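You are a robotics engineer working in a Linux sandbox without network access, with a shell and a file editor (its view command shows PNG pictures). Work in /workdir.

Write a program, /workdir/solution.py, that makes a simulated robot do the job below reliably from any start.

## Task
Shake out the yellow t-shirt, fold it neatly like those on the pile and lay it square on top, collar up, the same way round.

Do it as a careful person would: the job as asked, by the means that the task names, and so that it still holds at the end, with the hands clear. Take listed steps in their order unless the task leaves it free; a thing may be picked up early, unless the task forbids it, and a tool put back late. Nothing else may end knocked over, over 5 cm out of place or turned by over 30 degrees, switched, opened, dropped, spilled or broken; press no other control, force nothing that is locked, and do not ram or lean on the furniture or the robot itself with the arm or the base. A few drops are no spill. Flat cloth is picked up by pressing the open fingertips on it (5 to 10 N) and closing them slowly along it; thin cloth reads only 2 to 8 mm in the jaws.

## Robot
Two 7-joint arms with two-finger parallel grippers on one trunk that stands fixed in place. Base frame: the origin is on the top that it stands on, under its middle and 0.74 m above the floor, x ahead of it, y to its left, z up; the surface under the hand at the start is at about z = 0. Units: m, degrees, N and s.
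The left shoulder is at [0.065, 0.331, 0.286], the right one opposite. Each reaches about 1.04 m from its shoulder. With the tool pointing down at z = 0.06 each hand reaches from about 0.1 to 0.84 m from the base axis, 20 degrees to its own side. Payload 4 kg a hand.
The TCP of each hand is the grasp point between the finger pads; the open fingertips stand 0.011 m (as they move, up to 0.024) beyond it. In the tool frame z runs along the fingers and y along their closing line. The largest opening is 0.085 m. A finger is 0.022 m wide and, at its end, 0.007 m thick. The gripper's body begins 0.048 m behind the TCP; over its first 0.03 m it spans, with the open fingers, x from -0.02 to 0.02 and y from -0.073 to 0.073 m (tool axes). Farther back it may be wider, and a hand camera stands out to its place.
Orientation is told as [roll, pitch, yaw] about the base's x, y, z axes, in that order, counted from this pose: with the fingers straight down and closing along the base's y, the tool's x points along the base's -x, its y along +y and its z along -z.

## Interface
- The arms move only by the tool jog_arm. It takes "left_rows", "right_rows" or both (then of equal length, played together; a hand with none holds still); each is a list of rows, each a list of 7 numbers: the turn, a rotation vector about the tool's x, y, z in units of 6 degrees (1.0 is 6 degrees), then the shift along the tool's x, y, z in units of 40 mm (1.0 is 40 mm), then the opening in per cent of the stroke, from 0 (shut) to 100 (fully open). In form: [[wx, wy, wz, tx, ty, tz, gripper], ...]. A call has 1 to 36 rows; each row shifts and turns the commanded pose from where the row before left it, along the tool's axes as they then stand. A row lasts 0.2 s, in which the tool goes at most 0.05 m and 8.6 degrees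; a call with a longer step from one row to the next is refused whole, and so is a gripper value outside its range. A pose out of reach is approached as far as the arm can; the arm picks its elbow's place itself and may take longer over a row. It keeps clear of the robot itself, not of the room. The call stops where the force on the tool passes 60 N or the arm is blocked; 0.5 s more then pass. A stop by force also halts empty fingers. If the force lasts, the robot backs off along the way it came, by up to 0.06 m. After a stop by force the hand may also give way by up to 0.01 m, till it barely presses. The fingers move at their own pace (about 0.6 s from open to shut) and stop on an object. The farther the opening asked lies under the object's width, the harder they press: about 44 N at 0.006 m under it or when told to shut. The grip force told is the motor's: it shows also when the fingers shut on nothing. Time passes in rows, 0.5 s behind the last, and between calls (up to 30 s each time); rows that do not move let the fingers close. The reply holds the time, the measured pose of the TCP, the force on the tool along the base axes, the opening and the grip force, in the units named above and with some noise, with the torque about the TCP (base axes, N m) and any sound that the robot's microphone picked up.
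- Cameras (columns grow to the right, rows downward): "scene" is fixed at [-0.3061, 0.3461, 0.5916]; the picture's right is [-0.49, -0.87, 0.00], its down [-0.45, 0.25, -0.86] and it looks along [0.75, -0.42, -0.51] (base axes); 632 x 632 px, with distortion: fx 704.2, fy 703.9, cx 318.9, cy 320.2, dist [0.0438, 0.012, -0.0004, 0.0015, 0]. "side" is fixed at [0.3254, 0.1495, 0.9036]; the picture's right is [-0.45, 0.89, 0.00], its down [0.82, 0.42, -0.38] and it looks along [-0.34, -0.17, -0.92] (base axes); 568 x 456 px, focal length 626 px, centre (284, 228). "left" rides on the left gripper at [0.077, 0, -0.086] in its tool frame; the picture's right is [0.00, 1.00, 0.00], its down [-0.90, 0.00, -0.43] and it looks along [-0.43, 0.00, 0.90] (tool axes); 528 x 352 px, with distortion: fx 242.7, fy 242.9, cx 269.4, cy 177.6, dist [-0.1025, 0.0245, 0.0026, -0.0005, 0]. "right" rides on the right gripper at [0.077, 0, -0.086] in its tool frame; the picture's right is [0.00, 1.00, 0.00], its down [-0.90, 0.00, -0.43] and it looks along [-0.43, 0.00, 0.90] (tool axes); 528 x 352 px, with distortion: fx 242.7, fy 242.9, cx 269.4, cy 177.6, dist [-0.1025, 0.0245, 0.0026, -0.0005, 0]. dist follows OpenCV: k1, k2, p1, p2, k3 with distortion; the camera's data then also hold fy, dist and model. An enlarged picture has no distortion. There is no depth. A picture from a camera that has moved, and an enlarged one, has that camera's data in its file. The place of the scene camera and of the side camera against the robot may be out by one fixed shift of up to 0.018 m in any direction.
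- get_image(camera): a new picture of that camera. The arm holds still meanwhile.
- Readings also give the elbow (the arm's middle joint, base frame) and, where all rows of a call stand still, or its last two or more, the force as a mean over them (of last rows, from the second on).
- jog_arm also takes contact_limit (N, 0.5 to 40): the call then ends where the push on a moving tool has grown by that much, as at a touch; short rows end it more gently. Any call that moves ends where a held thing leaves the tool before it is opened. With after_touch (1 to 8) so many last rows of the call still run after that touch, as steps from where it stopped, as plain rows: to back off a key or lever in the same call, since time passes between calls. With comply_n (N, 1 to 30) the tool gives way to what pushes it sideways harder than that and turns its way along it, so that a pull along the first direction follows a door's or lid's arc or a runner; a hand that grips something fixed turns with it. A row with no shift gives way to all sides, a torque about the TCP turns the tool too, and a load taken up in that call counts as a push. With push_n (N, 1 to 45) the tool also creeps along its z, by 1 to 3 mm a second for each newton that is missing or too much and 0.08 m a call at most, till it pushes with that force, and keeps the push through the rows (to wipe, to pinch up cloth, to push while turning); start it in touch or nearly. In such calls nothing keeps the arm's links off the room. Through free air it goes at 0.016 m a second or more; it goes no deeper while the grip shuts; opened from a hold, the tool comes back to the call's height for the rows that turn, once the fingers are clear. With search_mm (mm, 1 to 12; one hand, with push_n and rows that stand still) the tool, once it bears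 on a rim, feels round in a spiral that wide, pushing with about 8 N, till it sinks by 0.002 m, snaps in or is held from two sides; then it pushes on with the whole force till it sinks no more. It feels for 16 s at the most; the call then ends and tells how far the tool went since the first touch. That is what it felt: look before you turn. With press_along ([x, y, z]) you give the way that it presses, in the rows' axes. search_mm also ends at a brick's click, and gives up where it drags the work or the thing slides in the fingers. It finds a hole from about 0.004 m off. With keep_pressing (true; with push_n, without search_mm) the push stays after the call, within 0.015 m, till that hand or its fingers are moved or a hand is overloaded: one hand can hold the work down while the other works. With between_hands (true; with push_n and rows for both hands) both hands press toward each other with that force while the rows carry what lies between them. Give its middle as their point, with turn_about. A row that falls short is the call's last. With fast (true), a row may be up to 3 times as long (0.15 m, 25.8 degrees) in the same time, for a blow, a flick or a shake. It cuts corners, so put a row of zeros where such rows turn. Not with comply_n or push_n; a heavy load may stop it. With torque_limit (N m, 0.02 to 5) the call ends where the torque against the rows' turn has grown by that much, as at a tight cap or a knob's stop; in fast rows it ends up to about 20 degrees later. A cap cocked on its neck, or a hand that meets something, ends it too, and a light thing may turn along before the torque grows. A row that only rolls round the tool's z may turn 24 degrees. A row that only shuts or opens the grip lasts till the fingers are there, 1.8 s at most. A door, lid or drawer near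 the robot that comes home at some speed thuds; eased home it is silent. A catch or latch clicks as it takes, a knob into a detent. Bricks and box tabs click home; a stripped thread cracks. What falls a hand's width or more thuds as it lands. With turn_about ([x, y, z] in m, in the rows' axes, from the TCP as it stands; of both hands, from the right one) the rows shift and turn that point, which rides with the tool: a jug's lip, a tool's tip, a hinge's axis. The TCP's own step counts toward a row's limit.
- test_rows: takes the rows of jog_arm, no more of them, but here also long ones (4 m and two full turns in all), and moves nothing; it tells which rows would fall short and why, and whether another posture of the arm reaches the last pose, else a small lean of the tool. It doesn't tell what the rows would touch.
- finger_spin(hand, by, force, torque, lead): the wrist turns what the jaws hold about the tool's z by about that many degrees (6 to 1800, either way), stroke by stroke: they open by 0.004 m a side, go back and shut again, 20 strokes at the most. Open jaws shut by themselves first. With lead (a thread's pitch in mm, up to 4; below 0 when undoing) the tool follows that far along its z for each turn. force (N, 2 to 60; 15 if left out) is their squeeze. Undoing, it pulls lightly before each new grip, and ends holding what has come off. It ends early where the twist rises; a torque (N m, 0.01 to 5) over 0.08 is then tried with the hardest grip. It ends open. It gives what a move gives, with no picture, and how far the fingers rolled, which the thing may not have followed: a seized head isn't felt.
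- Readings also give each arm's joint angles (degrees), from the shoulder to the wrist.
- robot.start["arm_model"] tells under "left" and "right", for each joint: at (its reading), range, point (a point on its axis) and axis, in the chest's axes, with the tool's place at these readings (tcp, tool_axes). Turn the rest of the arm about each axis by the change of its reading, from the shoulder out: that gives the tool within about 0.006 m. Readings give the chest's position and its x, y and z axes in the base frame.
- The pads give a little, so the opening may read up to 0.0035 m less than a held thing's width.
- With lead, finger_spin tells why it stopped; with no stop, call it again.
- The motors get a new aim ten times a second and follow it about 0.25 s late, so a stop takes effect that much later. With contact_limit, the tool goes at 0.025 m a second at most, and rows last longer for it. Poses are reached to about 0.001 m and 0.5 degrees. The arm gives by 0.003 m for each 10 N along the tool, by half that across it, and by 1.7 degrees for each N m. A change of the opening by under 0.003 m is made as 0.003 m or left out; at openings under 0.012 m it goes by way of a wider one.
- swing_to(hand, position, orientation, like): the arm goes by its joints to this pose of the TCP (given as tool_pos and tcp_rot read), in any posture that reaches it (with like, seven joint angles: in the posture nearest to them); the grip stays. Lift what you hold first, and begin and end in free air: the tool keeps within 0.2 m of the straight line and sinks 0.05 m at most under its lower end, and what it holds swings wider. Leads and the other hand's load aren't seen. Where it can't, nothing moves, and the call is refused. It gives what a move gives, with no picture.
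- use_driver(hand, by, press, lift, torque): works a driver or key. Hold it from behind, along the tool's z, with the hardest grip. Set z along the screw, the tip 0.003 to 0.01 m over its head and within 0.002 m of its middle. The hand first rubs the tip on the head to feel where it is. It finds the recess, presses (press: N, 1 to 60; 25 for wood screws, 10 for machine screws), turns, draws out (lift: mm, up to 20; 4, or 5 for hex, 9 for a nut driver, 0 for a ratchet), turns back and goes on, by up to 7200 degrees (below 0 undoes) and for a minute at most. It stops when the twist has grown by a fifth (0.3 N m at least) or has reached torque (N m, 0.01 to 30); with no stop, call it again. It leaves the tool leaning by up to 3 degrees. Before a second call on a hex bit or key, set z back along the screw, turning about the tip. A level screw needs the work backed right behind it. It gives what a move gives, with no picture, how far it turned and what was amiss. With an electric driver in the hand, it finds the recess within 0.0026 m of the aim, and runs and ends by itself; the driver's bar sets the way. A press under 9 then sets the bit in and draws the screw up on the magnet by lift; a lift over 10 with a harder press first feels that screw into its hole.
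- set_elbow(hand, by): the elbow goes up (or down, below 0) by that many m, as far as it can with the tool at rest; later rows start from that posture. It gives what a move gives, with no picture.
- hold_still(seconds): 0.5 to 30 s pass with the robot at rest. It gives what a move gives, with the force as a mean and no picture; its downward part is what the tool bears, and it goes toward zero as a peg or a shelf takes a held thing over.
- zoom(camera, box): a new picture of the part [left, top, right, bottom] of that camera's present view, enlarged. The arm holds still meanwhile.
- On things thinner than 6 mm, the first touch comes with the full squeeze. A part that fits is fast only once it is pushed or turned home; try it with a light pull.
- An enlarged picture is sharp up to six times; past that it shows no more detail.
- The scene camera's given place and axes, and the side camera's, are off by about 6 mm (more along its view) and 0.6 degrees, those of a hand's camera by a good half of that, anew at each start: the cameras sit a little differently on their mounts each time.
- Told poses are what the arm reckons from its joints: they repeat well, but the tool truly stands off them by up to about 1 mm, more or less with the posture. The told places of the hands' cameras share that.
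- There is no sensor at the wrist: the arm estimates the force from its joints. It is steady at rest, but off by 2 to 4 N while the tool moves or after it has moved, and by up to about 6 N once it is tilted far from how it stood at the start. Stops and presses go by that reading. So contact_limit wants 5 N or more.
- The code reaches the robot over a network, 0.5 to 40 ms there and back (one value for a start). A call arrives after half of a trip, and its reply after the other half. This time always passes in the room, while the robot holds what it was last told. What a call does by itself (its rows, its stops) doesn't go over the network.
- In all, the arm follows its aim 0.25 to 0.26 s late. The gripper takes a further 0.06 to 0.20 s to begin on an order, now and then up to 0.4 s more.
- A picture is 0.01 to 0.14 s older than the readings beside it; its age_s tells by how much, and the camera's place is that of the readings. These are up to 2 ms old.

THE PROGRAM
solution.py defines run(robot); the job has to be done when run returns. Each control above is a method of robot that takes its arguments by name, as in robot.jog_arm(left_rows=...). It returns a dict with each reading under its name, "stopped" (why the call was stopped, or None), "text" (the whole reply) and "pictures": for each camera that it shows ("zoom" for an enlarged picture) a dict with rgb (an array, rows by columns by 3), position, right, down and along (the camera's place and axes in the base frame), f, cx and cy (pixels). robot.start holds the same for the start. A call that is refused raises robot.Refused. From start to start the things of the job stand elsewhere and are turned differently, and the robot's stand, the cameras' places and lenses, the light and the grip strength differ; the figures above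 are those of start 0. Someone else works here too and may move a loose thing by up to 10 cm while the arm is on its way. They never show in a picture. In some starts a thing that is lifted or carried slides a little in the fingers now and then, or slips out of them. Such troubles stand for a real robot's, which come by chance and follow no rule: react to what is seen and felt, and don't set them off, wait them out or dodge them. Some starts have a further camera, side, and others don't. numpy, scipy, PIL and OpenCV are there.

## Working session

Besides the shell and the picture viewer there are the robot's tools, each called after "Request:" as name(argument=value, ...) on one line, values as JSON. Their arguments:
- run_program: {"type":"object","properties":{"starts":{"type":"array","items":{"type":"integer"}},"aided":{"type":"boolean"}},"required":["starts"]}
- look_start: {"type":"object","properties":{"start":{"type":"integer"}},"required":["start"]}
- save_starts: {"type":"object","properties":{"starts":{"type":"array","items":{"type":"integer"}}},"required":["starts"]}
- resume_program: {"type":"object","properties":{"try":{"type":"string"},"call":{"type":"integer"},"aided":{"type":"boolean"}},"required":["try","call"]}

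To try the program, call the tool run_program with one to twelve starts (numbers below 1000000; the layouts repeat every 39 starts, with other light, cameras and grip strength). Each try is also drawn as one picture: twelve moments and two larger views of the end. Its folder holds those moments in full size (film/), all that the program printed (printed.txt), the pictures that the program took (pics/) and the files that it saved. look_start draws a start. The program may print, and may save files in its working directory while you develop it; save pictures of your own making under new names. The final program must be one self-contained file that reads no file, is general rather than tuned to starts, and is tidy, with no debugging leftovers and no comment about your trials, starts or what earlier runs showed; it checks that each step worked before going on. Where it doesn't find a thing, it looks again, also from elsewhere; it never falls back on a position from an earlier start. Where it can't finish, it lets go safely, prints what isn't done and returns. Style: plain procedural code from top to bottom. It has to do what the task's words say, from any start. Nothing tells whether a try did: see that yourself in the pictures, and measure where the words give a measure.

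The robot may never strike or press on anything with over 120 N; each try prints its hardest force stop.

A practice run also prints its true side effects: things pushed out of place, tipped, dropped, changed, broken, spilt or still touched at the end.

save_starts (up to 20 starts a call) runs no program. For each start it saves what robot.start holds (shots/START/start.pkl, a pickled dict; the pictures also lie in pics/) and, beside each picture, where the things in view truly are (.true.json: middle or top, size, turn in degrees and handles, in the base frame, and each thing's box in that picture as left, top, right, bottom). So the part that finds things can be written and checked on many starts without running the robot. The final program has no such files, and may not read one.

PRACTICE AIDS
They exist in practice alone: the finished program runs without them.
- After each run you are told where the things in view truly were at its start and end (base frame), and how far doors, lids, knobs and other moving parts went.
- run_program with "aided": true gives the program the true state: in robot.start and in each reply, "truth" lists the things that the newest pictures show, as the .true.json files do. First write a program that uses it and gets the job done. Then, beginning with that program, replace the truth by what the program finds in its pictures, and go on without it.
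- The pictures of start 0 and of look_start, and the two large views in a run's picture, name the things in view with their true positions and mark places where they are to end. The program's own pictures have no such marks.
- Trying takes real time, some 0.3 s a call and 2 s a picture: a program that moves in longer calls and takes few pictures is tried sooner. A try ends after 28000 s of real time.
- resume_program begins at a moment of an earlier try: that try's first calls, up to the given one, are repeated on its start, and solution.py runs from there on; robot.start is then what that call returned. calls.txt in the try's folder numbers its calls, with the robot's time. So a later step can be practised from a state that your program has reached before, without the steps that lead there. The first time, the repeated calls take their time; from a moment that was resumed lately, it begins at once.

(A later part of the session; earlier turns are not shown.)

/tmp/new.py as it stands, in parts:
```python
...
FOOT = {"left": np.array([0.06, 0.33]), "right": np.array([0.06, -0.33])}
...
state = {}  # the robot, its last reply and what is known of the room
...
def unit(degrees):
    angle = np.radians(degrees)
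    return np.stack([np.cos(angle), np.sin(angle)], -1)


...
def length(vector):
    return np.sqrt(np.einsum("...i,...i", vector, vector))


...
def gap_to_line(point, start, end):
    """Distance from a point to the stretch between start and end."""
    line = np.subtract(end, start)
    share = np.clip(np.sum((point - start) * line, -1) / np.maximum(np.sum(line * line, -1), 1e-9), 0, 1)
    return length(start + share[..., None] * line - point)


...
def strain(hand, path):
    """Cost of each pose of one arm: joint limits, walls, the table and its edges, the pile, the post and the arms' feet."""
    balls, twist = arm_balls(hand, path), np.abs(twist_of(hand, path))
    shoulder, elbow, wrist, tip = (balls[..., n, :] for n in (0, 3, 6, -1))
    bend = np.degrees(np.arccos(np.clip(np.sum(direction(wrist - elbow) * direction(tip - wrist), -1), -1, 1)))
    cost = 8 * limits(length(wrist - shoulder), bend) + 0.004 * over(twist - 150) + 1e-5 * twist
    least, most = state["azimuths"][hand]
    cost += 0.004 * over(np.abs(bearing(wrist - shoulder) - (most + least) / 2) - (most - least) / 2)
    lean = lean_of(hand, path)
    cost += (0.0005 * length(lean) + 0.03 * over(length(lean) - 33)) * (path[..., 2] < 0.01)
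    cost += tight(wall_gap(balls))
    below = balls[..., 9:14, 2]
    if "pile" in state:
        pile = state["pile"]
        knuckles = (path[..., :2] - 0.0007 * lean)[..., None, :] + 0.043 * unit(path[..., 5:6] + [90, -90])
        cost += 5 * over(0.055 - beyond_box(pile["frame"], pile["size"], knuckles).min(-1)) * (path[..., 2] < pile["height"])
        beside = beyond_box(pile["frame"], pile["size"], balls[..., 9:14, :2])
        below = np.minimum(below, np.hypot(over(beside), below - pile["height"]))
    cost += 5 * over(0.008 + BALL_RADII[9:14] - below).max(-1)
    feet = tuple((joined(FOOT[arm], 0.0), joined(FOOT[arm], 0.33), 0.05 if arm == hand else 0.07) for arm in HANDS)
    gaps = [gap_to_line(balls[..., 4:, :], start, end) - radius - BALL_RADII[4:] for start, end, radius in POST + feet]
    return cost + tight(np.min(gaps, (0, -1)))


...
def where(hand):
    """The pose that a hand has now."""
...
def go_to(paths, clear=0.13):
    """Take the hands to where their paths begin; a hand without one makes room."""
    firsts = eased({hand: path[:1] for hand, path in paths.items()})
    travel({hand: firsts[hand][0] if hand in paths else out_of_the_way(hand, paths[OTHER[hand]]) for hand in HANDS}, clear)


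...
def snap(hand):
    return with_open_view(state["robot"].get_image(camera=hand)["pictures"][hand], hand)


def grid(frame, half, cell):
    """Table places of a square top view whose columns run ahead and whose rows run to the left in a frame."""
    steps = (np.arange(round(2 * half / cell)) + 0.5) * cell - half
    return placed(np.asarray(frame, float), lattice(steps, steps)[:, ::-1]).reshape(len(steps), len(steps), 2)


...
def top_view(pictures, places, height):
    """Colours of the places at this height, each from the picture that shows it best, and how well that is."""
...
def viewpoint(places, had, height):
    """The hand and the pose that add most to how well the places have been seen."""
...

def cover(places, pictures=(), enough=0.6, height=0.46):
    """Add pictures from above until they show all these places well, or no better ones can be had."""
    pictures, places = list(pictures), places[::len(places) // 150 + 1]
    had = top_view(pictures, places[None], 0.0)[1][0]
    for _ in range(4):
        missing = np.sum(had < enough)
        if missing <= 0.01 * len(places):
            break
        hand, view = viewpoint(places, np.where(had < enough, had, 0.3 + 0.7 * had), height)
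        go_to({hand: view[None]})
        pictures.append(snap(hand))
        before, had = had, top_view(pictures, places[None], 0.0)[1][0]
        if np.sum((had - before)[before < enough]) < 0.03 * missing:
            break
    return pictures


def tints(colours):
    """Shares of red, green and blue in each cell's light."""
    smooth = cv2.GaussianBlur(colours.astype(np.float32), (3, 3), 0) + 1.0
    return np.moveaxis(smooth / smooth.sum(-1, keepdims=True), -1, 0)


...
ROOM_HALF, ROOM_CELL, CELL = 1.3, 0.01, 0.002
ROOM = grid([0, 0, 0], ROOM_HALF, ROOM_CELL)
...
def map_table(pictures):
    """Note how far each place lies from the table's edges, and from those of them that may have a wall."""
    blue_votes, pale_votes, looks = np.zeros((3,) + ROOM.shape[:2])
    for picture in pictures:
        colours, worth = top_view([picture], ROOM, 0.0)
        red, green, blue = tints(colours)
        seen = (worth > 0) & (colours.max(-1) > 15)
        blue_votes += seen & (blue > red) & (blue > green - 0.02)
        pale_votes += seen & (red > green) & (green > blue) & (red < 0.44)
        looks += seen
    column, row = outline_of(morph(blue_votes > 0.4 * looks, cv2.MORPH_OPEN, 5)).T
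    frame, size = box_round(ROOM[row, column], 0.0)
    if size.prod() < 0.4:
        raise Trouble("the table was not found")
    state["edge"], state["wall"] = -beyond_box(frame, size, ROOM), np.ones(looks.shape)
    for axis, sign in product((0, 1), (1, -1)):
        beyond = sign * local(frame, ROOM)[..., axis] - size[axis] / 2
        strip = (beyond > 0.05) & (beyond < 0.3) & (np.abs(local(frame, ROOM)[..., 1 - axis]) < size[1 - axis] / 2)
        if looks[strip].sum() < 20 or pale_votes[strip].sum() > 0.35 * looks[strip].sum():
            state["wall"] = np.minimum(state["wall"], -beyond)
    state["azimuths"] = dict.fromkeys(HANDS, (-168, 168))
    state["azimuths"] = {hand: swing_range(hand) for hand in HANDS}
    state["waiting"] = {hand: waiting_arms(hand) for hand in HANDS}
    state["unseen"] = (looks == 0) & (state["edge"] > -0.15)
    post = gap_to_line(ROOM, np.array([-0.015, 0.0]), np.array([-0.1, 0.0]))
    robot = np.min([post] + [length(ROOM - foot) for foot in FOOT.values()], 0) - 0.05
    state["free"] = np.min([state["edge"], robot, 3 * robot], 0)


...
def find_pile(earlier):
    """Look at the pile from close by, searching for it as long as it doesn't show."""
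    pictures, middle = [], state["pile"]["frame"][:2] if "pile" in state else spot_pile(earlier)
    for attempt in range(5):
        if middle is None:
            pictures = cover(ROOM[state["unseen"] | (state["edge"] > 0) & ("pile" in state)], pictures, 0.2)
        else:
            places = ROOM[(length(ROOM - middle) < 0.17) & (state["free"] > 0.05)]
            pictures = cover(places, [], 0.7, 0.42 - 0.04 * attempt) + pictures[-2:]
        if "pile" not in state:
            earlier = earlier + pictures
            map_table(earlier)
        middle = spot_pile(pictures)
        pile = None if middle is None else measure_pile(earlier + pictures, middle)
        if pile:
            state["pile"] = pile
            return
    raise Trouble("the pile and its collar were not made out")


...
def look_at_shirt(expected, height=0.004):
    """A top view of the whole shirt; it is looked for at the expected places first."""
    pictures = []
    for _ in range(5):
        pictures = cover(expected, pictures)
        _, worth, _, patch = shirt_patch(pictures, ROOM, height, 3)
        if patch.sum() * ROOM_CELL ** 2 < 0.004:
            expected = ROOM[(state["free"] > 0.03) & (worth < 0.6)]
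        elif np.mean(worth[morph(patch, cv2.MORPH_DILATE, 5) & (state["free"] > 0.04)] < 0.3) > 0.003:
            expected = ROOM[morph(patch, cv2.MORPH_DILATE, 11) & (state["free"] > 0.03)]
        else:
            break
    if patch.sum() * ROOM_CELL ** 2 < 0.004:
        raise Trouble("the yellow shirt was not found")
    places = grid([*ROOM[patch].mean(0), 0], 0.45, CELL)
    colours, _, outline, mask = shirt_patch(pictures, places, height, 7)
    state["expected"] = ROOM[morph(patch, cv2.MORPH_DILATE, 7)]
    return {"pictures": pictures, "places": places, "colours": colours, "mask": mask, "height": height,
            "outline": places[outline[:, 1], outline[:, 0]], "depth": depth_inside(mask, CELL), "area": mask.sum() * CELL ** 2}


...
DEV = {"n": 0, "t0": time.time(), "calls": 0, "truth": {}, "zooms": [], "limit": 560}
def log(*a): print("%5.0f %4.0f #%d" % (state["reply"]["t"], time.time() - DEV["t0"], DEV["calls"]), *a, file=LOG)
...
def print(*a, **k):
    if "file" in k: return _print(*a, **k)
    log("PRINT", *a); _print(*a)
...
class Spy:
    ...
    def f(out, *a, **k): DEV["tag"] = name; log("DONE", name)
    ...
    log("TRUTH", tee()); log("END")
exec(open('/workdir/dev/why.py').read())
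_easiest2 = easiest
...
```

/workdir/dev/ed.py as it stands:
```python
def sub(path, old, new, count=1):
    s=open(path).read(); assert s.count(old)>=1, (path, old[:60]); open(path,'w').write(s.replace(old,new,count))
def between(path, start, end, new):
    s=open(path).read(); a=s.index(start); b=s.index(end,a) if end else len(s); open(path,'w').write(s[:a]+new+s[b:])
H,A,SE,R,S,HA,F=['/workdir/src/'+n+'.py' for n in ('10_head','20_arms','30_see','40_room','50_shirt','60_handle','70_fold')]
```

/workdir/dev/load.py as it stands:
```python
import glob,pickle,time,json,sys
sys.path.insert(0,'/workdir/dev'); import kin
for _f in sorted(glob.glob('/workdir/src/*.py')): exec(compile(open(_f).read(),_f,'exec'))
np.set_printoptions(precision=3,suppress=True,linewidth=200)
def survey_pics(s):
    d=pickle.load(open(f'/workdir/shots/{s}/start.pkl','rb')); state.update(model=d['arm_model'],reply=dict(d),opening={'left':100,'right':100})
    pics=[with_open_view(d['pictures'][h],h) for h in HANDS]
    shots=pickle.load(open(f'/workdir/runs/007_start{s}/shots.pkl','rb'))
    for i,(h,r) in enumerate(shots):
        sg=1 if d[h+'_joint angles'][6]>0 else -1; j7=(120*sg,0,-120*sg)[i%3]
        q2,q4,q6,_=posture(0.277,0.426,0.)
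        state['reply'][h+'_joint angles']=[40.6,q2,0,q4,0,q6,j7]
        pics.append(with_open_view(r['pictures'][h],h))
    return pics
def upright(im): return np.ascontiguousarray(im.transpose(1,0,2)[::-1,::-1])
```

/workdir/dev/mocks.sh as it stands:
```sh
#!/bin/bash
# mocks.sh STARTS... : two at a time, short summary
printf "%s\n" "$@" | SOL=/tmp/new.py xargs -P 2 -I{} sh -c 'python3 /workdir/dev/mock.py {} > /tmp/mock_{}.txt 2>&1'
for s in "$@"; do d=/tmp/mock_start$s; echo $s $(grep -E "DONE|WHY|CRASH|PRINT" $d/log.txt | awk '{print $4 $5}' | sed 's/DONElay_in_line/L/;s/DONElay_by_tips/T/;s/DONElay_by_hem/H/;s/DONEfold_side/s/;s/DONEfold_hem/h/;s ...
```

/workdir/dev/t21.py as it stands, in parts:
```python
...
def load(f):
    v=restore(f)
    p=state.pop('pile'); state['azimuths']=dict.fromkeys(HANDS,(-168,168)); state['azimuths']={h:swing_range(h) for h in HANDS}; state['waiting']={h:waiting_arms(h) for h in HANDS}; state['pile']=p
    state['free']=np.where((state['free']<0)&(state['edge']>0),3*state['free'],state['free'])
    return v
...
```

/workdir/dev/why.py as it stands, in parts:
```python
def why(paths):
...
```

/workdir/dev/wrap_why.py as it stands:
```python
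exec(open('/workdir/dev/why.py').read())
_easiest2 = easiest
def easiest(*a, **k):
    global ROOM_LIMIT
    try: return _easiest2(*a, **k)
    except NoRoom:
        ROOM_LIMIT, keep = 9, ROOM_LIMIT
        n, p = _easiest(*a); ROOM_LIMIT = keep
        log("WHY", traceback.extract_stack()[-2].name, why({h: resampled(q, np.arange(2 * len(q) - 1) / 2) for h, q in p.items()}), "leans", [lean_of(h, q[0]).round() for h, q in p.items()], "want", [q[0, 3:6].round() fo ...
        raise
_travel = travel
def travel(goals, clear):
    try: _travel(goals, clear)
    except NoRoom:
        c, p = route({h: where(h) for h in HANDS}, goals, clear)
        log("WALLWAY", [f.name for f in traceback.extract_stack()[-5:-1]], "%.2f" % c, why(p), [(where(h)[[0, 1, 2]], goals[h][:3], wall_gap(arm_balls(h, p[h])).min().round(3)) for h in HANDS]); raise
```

```bash
cd /workdir; grep -E "fit \[\[0, -1" /tmp/mock_start0/log.txt | cut -c1-200; python3 - <<'E'
import pickle,glob,numpy as np
np.set_printoptions(precision=3,suppress=True,linewidth=200)
for d in ['/tmp/mock_start0','/tmp/mock_start12','runs/031_start117','runs/031_start129']:
    k=pickle.load(open(sorted(glob.glob(d+'/view*.pkl'))[0],'rb'))['keep']; f,c=k['flat places']; way=f[:,2]%360//30
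    print(d,[(f[way==w][c[way==w].argmin()].round(2).tolist(),round(float(c[way==w].min()),1)) for w in sorted(set(way),key=lambda w:c[way==w].min())[:5]])
E
grep -E "WHY" /tmp/mock_start12/log.txt | cut -c1-150 | tail -14
```

```text
  363  129 #161 fit [[0, -1], [1, 1]] [   0.499    0.092 -162.311] 0.014
  397  133 #176 fit [[0, -1], [1, 1]] [   0.493    0.114 -168.051] 0.049
/tmp/mock_start0 [([0.12, -0.24, 56.68], 6.0), ([0.35, -0.07, 127.17], 6.5), ([0.12, -0.24, 60.05], 6.6), ([0.13, 0.23, -64.99], 7.5), ([0.11, 0.23, -57.03], 7.9)]
/tmp/mock_start12 [([0.46, 0.22, -150.68], 8.7), ([0.47, 0.21, -149.86], 9.7), ([0.08, 0.28, -59.79], 20.6), ([0.13, -0.2, 66.83], 21.1), ([0.35, 0.35, -119.45], 22.3)]
runs/031_start117 [([0.12, -0.24, 58.01], 6.0), ([0.14, -0.24, 61.92], 6.2), ([0.15, 0.24, -60.29], 6.4), ([0.15, 0.24, -59.53], 6.4), ([0.35, -0.07, 127.67], 7.1)]
runs/031_start129 [([0.46, 0.22, -150.82], 7.3), ([0.46, 0.23, -148.66], 8.1), ([0.08, 0.29, -56.39], 12.1), ([0.35, -0.06, 127.5], 13.6), ([0.12, -0.19, 66.59], 15.4)]
  144   69 #68 WHY lay_by_tips l.twist[0]=0.11 l.feet[13]=0.07 l@[ 0.6 -0. ] r.pile[18]=0.12 r@[0.11 0.15] leans [array([0., 0.]), array([5., 1.])] wa
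  185   86 #87 WHY lay_by_hem l.twist[0]=0.05 l.pile[0]=0.12 l@[ 0.27 -0.14] r.post[2]=0.03 r.lean[0]=0.02 r@[0.07 0.09] leans [array([ 2., -7.]), arr
  220  102 #102 WHY lay_by_hem l.twist[0]=0.06 l@[ 0.29 -0.14] r.lean[0]=0.02 r@[0.09 0.09] leans [array([-0., -4.]), array([ 21., -22.])] want [array
  266  117 #119 WHY lay_by_hem l.twist[0]=0.06 l@[ 0.29 -0.14] r.lean[0]=0.02 r@[0.09 0.09] leans [array([-0., -4.]), array([ 21., -22.])] want [array
  319  133 #139 WHY lay_by_hem l.post[0]=0.26 l@[0.01 0.08] r.twist[0]=0.07 r@[-0.14  0.33] leans [array([-12.,   0.]), array([11., -1.])] want [array
  319  145 #139 WHY lay_by_tips l.twist[10]=0.32 l.wall[0]=0.11 l@[0.12 0.58] r@[0.35 0.18] leans [array([10., -2.]), array([0., 0.])] want [array([ 1
  319  157 #139 WHY lay_by_tips l.post[0]=0.33 l@[-0.    0.06] r.post[16]=0.11 r@[-0.16  0.33] leans [array([-13.,  -1.]), array([10., -1.])] want [ar
  319  172 #139 WHY lay_by_tips l.post[0]=0.33 l@[-0.    0.06] r@[-0.16  0.33] leans [array([-13.,  -1.]), array([10., -1.])] want [array([-15., -12.,
  521  202 #224 WHY fold_over l.lean[0]=0.02 l@[0.03 0.21] r.feet[0]=0.04 r.pile[16]=0.19 r@[0.16 0.29] leans [array([29., 16.]), array([-24., -12.])]
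  552  207 #235 WHY fold_over l.lean[0]=0.02 l@[0.03 0.21] r.feet[0]=0.04 r.pile[16]=0.17 r@[0.16 0.29] leans [array([28., 16.]), array([-24., -12.])]
```

```bash
cd /workdir; python3 - <<'E'
exec(open('/workdir/dev/ed.py').read())
sub(A,'''        knuckles = (path[..., :2] - 0.0007 * lean)[..., None, :] + 0.043 * unit(path[..., 5:6] + [90, -90])
''','''        spread = np.where(path[..., 2, None, None] < 0.01, 0.043, 0.025) * unit(path[..., 5:6] + [90, -90])
        knuckles = (path[..., :2] - 0.0007 * lean)[..., None, :] + spread
''')
sub('/workdir/dev/why.py','+ 0.043 * unit','+ np.where(path[..., 2, None, None] < 0.01, 0.043, 0.025) * unit')
sub(R,'''            places = ROOM[(length(ROOM - middle) < 0.17) & (state["free"] > 0.05)]
            pictures = cover(places, [], 0.7, 0.42 - 0.04 * attempt) + pictures[-2:]
''','''            pictures = cover(ROOM[length(ROOM - middle) < 0.17], [], 0.7, 0.42 - 0.04 * attempt) + pictures[-2:]
''')
sub(R,'''    post = gap_to_line(ROOM, np.array([-0.015, 0.0]), np.array([-0.1, 0.0]))
    robot = np.min([post] + [length(ROOM - foot) for foot in FOOT.values()], 0) - 0.05
    state["free"] = np.min([state["edge"], robot, 3 * robot], 0)
''','''    state["free"] = np.min([state["edge"], robot_gap(ROOM), 3 * robot_gap(ROOM)], 0)
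''')
between(SE,'def cover(','def tints(','''def robot_gap(places):
    """How far places on the table lie from the post and the arms' feet."""
    post = gap_to_line(places, np.array([-0.015, 0.0]), np.array([-0.1, 0.0]))
    return np.min([post] + [length(places - foot) for foot in FOOT.values()], 0) - 0.05


def cover(places, pictures=(), enough=0.6, height=0.46):
    """Add pictures from above until they show these places well, but for those that the robot hides, or no better ones can be had."""
    def shown():
        return np.maximum(top_view(pictures, places[None], 0.0)[1][0], robot_gap(places) < 0.05)

    pictures, places = list(pictures), places[::len(places) // 150 + 1]
    had = shown()
    for _ in range(4):
        missing = np.sum(had < enough)
        if missing <= 0.01 * len(places):
            break
        hand, view = viewpoint(places, np.where(had < enough, had, 0.3 + 0.7 * had), height)
        go_to({hand: view[None]})
        pictures.append(snap(hand))
        before, had = had, shown()
        if np.sum((had - before)[before < enough]) < 0.03 * missing:
            break
    return pictures


''')
sub(S,'''(state["free"] > 0.04)] < 0.3)''','''(state["free"] > 0.05)] < 0.3)''')
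E
cat src/*.py dev/wrap.py dev/wrap_why.py > /tmp/new.py; dev/mocks.sh 0 27 30 23 3 19
```

```text
0 LLTTHsshK. 3 sim time 393 holding 113 real 90
27 LLTTHssh(c)K. 1 sim time 404 holding 130 real 94
30 LLTTHsshK. 0 sim time 342 holding 116 real 83
23 LLTTHssh(c)K. 0 sim time 373 holding 140 real 100
3 LLTTHsPRINTnotLLT(h)T(h)(t)THsPRINTnot! 1 sim time 563 holding 194 real 146
19 LLTTHsshK. 0 sim time 288 holding 110 real 83
```

```bash
cd /workdir; grep -v -E "swing|closed|stretched" /tmp/mock_start3/log.txt | cut -c1-230 | grep -B12 -A3 -m1 "PRINT not"; grep MOCK /tmp/mock_{0,27,3}.txt | cut -c1-200; python3 dev/views.py v/a.png 9 210 /tmp/mock_start3
```

```text
  238   71 #104 release l[  0.326   0.369   0.012 139.96 ] F0 w7.0/0 e0.04 r[  0.54    0.189   0.012 -40.034] F0 w7.0/0 e0.00
  246   71 #106 DONE lay_by_hem
  259   73 #113 VIEW 6 lay_by_hem 3 area 0.173 ([[0.251, 0.087], [0.251, 0.087], [0.251, 0.087], [0.251, 0.087]], [np.float64(0.251), np.float64(0.087), 0], 0, 0)
  259   73 #113 fit [[0, -1], [1, 1]] [   0.454    0.302 -130.316] 0.009
  259   73 #113 reach [0.26 0.26]
  259   74 #113 plan easiest [0.01 0.01 0.01 0.   0.   0.   0.   0.   0.  ]
  265   75 #116 pinched l[  0.546   0.194  -0.    229.684] F0 w7.0/0 e0.01 r[   0.38    -0.094   -0.    -130.317] F0 w7.0/0 e0.00
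  267   75 #117 release l[  0.449   0.277   0.014 229.683] F0 w7.0/0 e0.01 r[   0.203    0.055    0.014 -130.316] F0 w7.0/0 e0.01
  269   75 #118 DONE fold_side
  279   76 #123 VIEW 7 fold_side 2 area 0.133 ([[0.251, 0.087], [0.251, 0.087], [0.251, 0.087], [0.251, 0.087]], [np.float64(0.251), np.float64(0.087), 0], 0, 0)
  279   76 #123 fit [[0, -1], [1, 1]] [   0.437    0.316 -135.916] 0.049
  279   76 #123 fit [[0.0, -1.0], [1.0, 0.074]] [   0.463    0.292 -129.776] 0.025
  279   76 #123 PRINT not done: the shirt could not be folded and stacked
  279   76 #123 let go l[  0.36    0.33    0.42  180.001] F0 w85.0/0 e0.01 r[   0.174    0.095    0.46  -104.995] F0 w85.0/0 e0.01
  287   78 #129 VIEW 8 again 2 area 0.134 ([[0.251, 0.087], [0.251, 0.087], [0.251, 0.087], [0.251, 0.087]], [np.float64(0.251), np.float64(0.087), 0], 0, 0)
  287   78 #129 plan easiest [0. 0.]
/tmp/mock_0.txt:MOCK wall/post 131.40000000000006 right 0.536 0.013 [ 0.03 -0.15  0.06]
/tmp/mock_0.txt:MOCK wall/post 259.09999999999997 left 0.007 0.229 [0.15 0.2  0.47]
/tmp/mock_0.txt:MOCK wall/post 341.5999999999999 left 0.004 0.286 [ 0.43 -0.08  0.04]
/tmp/mock_27.txt:MOCK wall/post 30 left 0.465 0.011 [-0.2   0.07  0.43]
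/tmp/mock_3.txt:MOCK wall/post 452.1999999999996 left 0.422 0.013 [0.   0.12 0.03]
```

View /workdir/v/a.png

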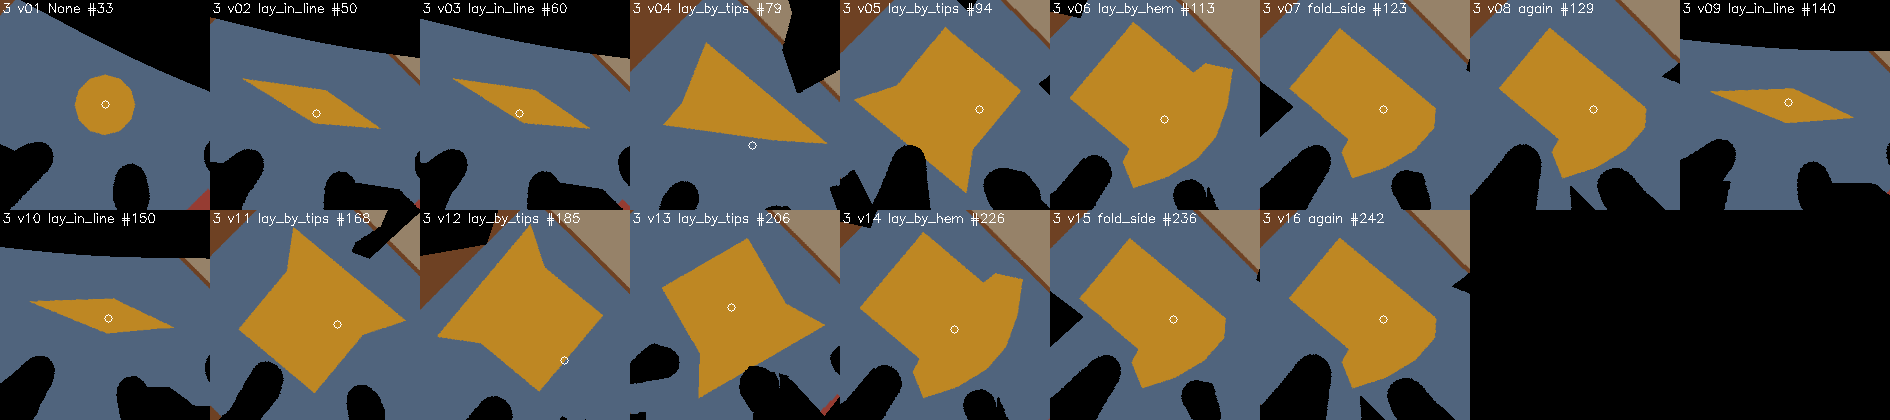

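```bash
cd /workdir; grep -E "pile \{|felt" /tmp/mock_start3/log.txt | cut -c1-200; cat >> /tmp/new.py <<'E'
_mp = measure_pile
def measure_pile(pictures, middle):
    out = _mp(pictures, middle); DEV["n"] += 1
    places = grid([*middle, 0], 0.25, CELL); c = top_view(pictures, places, 0.05)[0]
    cv2.imwrite("/workdir/v/mp%d.png" % DEV["n"], c[..., ::-1]); log("MP", out)
    return out
DEV["limit"] = 90
E
rm -f v/mp*.png; dev/mocks.sh 3; grep MP /tmp/mock_start3/log.txt | cut -c1-200; python3 -c "
import cv2,glob,numpy as np
cv2.imwrite('v/a.png',np.hstack([cv2.imread(f) for f in sorted(glob.glob('v/mp*.png'))]))"
```

```text
   46    5 #21 pile {'frame': array([ -0.12 ,  -0.226, -45.   ]), 'size': array([0.255, 0.209]), 'height': np.float64(0.18400000000000005)} {}
   52    5 #25 felt 0.17318905786477573
   56    7 #31 pile {'frame': array([ -0.182,  -0.207, -45.   ]), 'size': array([0.168, 0.157]), 'height': np.float64(0.17318905786477573)} {}
3 ! 0 sim time 91 holding 16 real 38
   46    3 #21 MP {'frame': array([ -0.12 ,  -0.226, -45.   ]), 'size': array([0.255, 0.209]), 'height': np.float64(0.18400000000000005)}
   54    4 #27 MP None
   55    5 #29 MP None
   56    5 #31 MP {'frame': array([ -0.182,  -0.207, -45.   ]), 'size': array([0.168, 0.157]), 'height': np.float64(0.17318905786477573)}
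```

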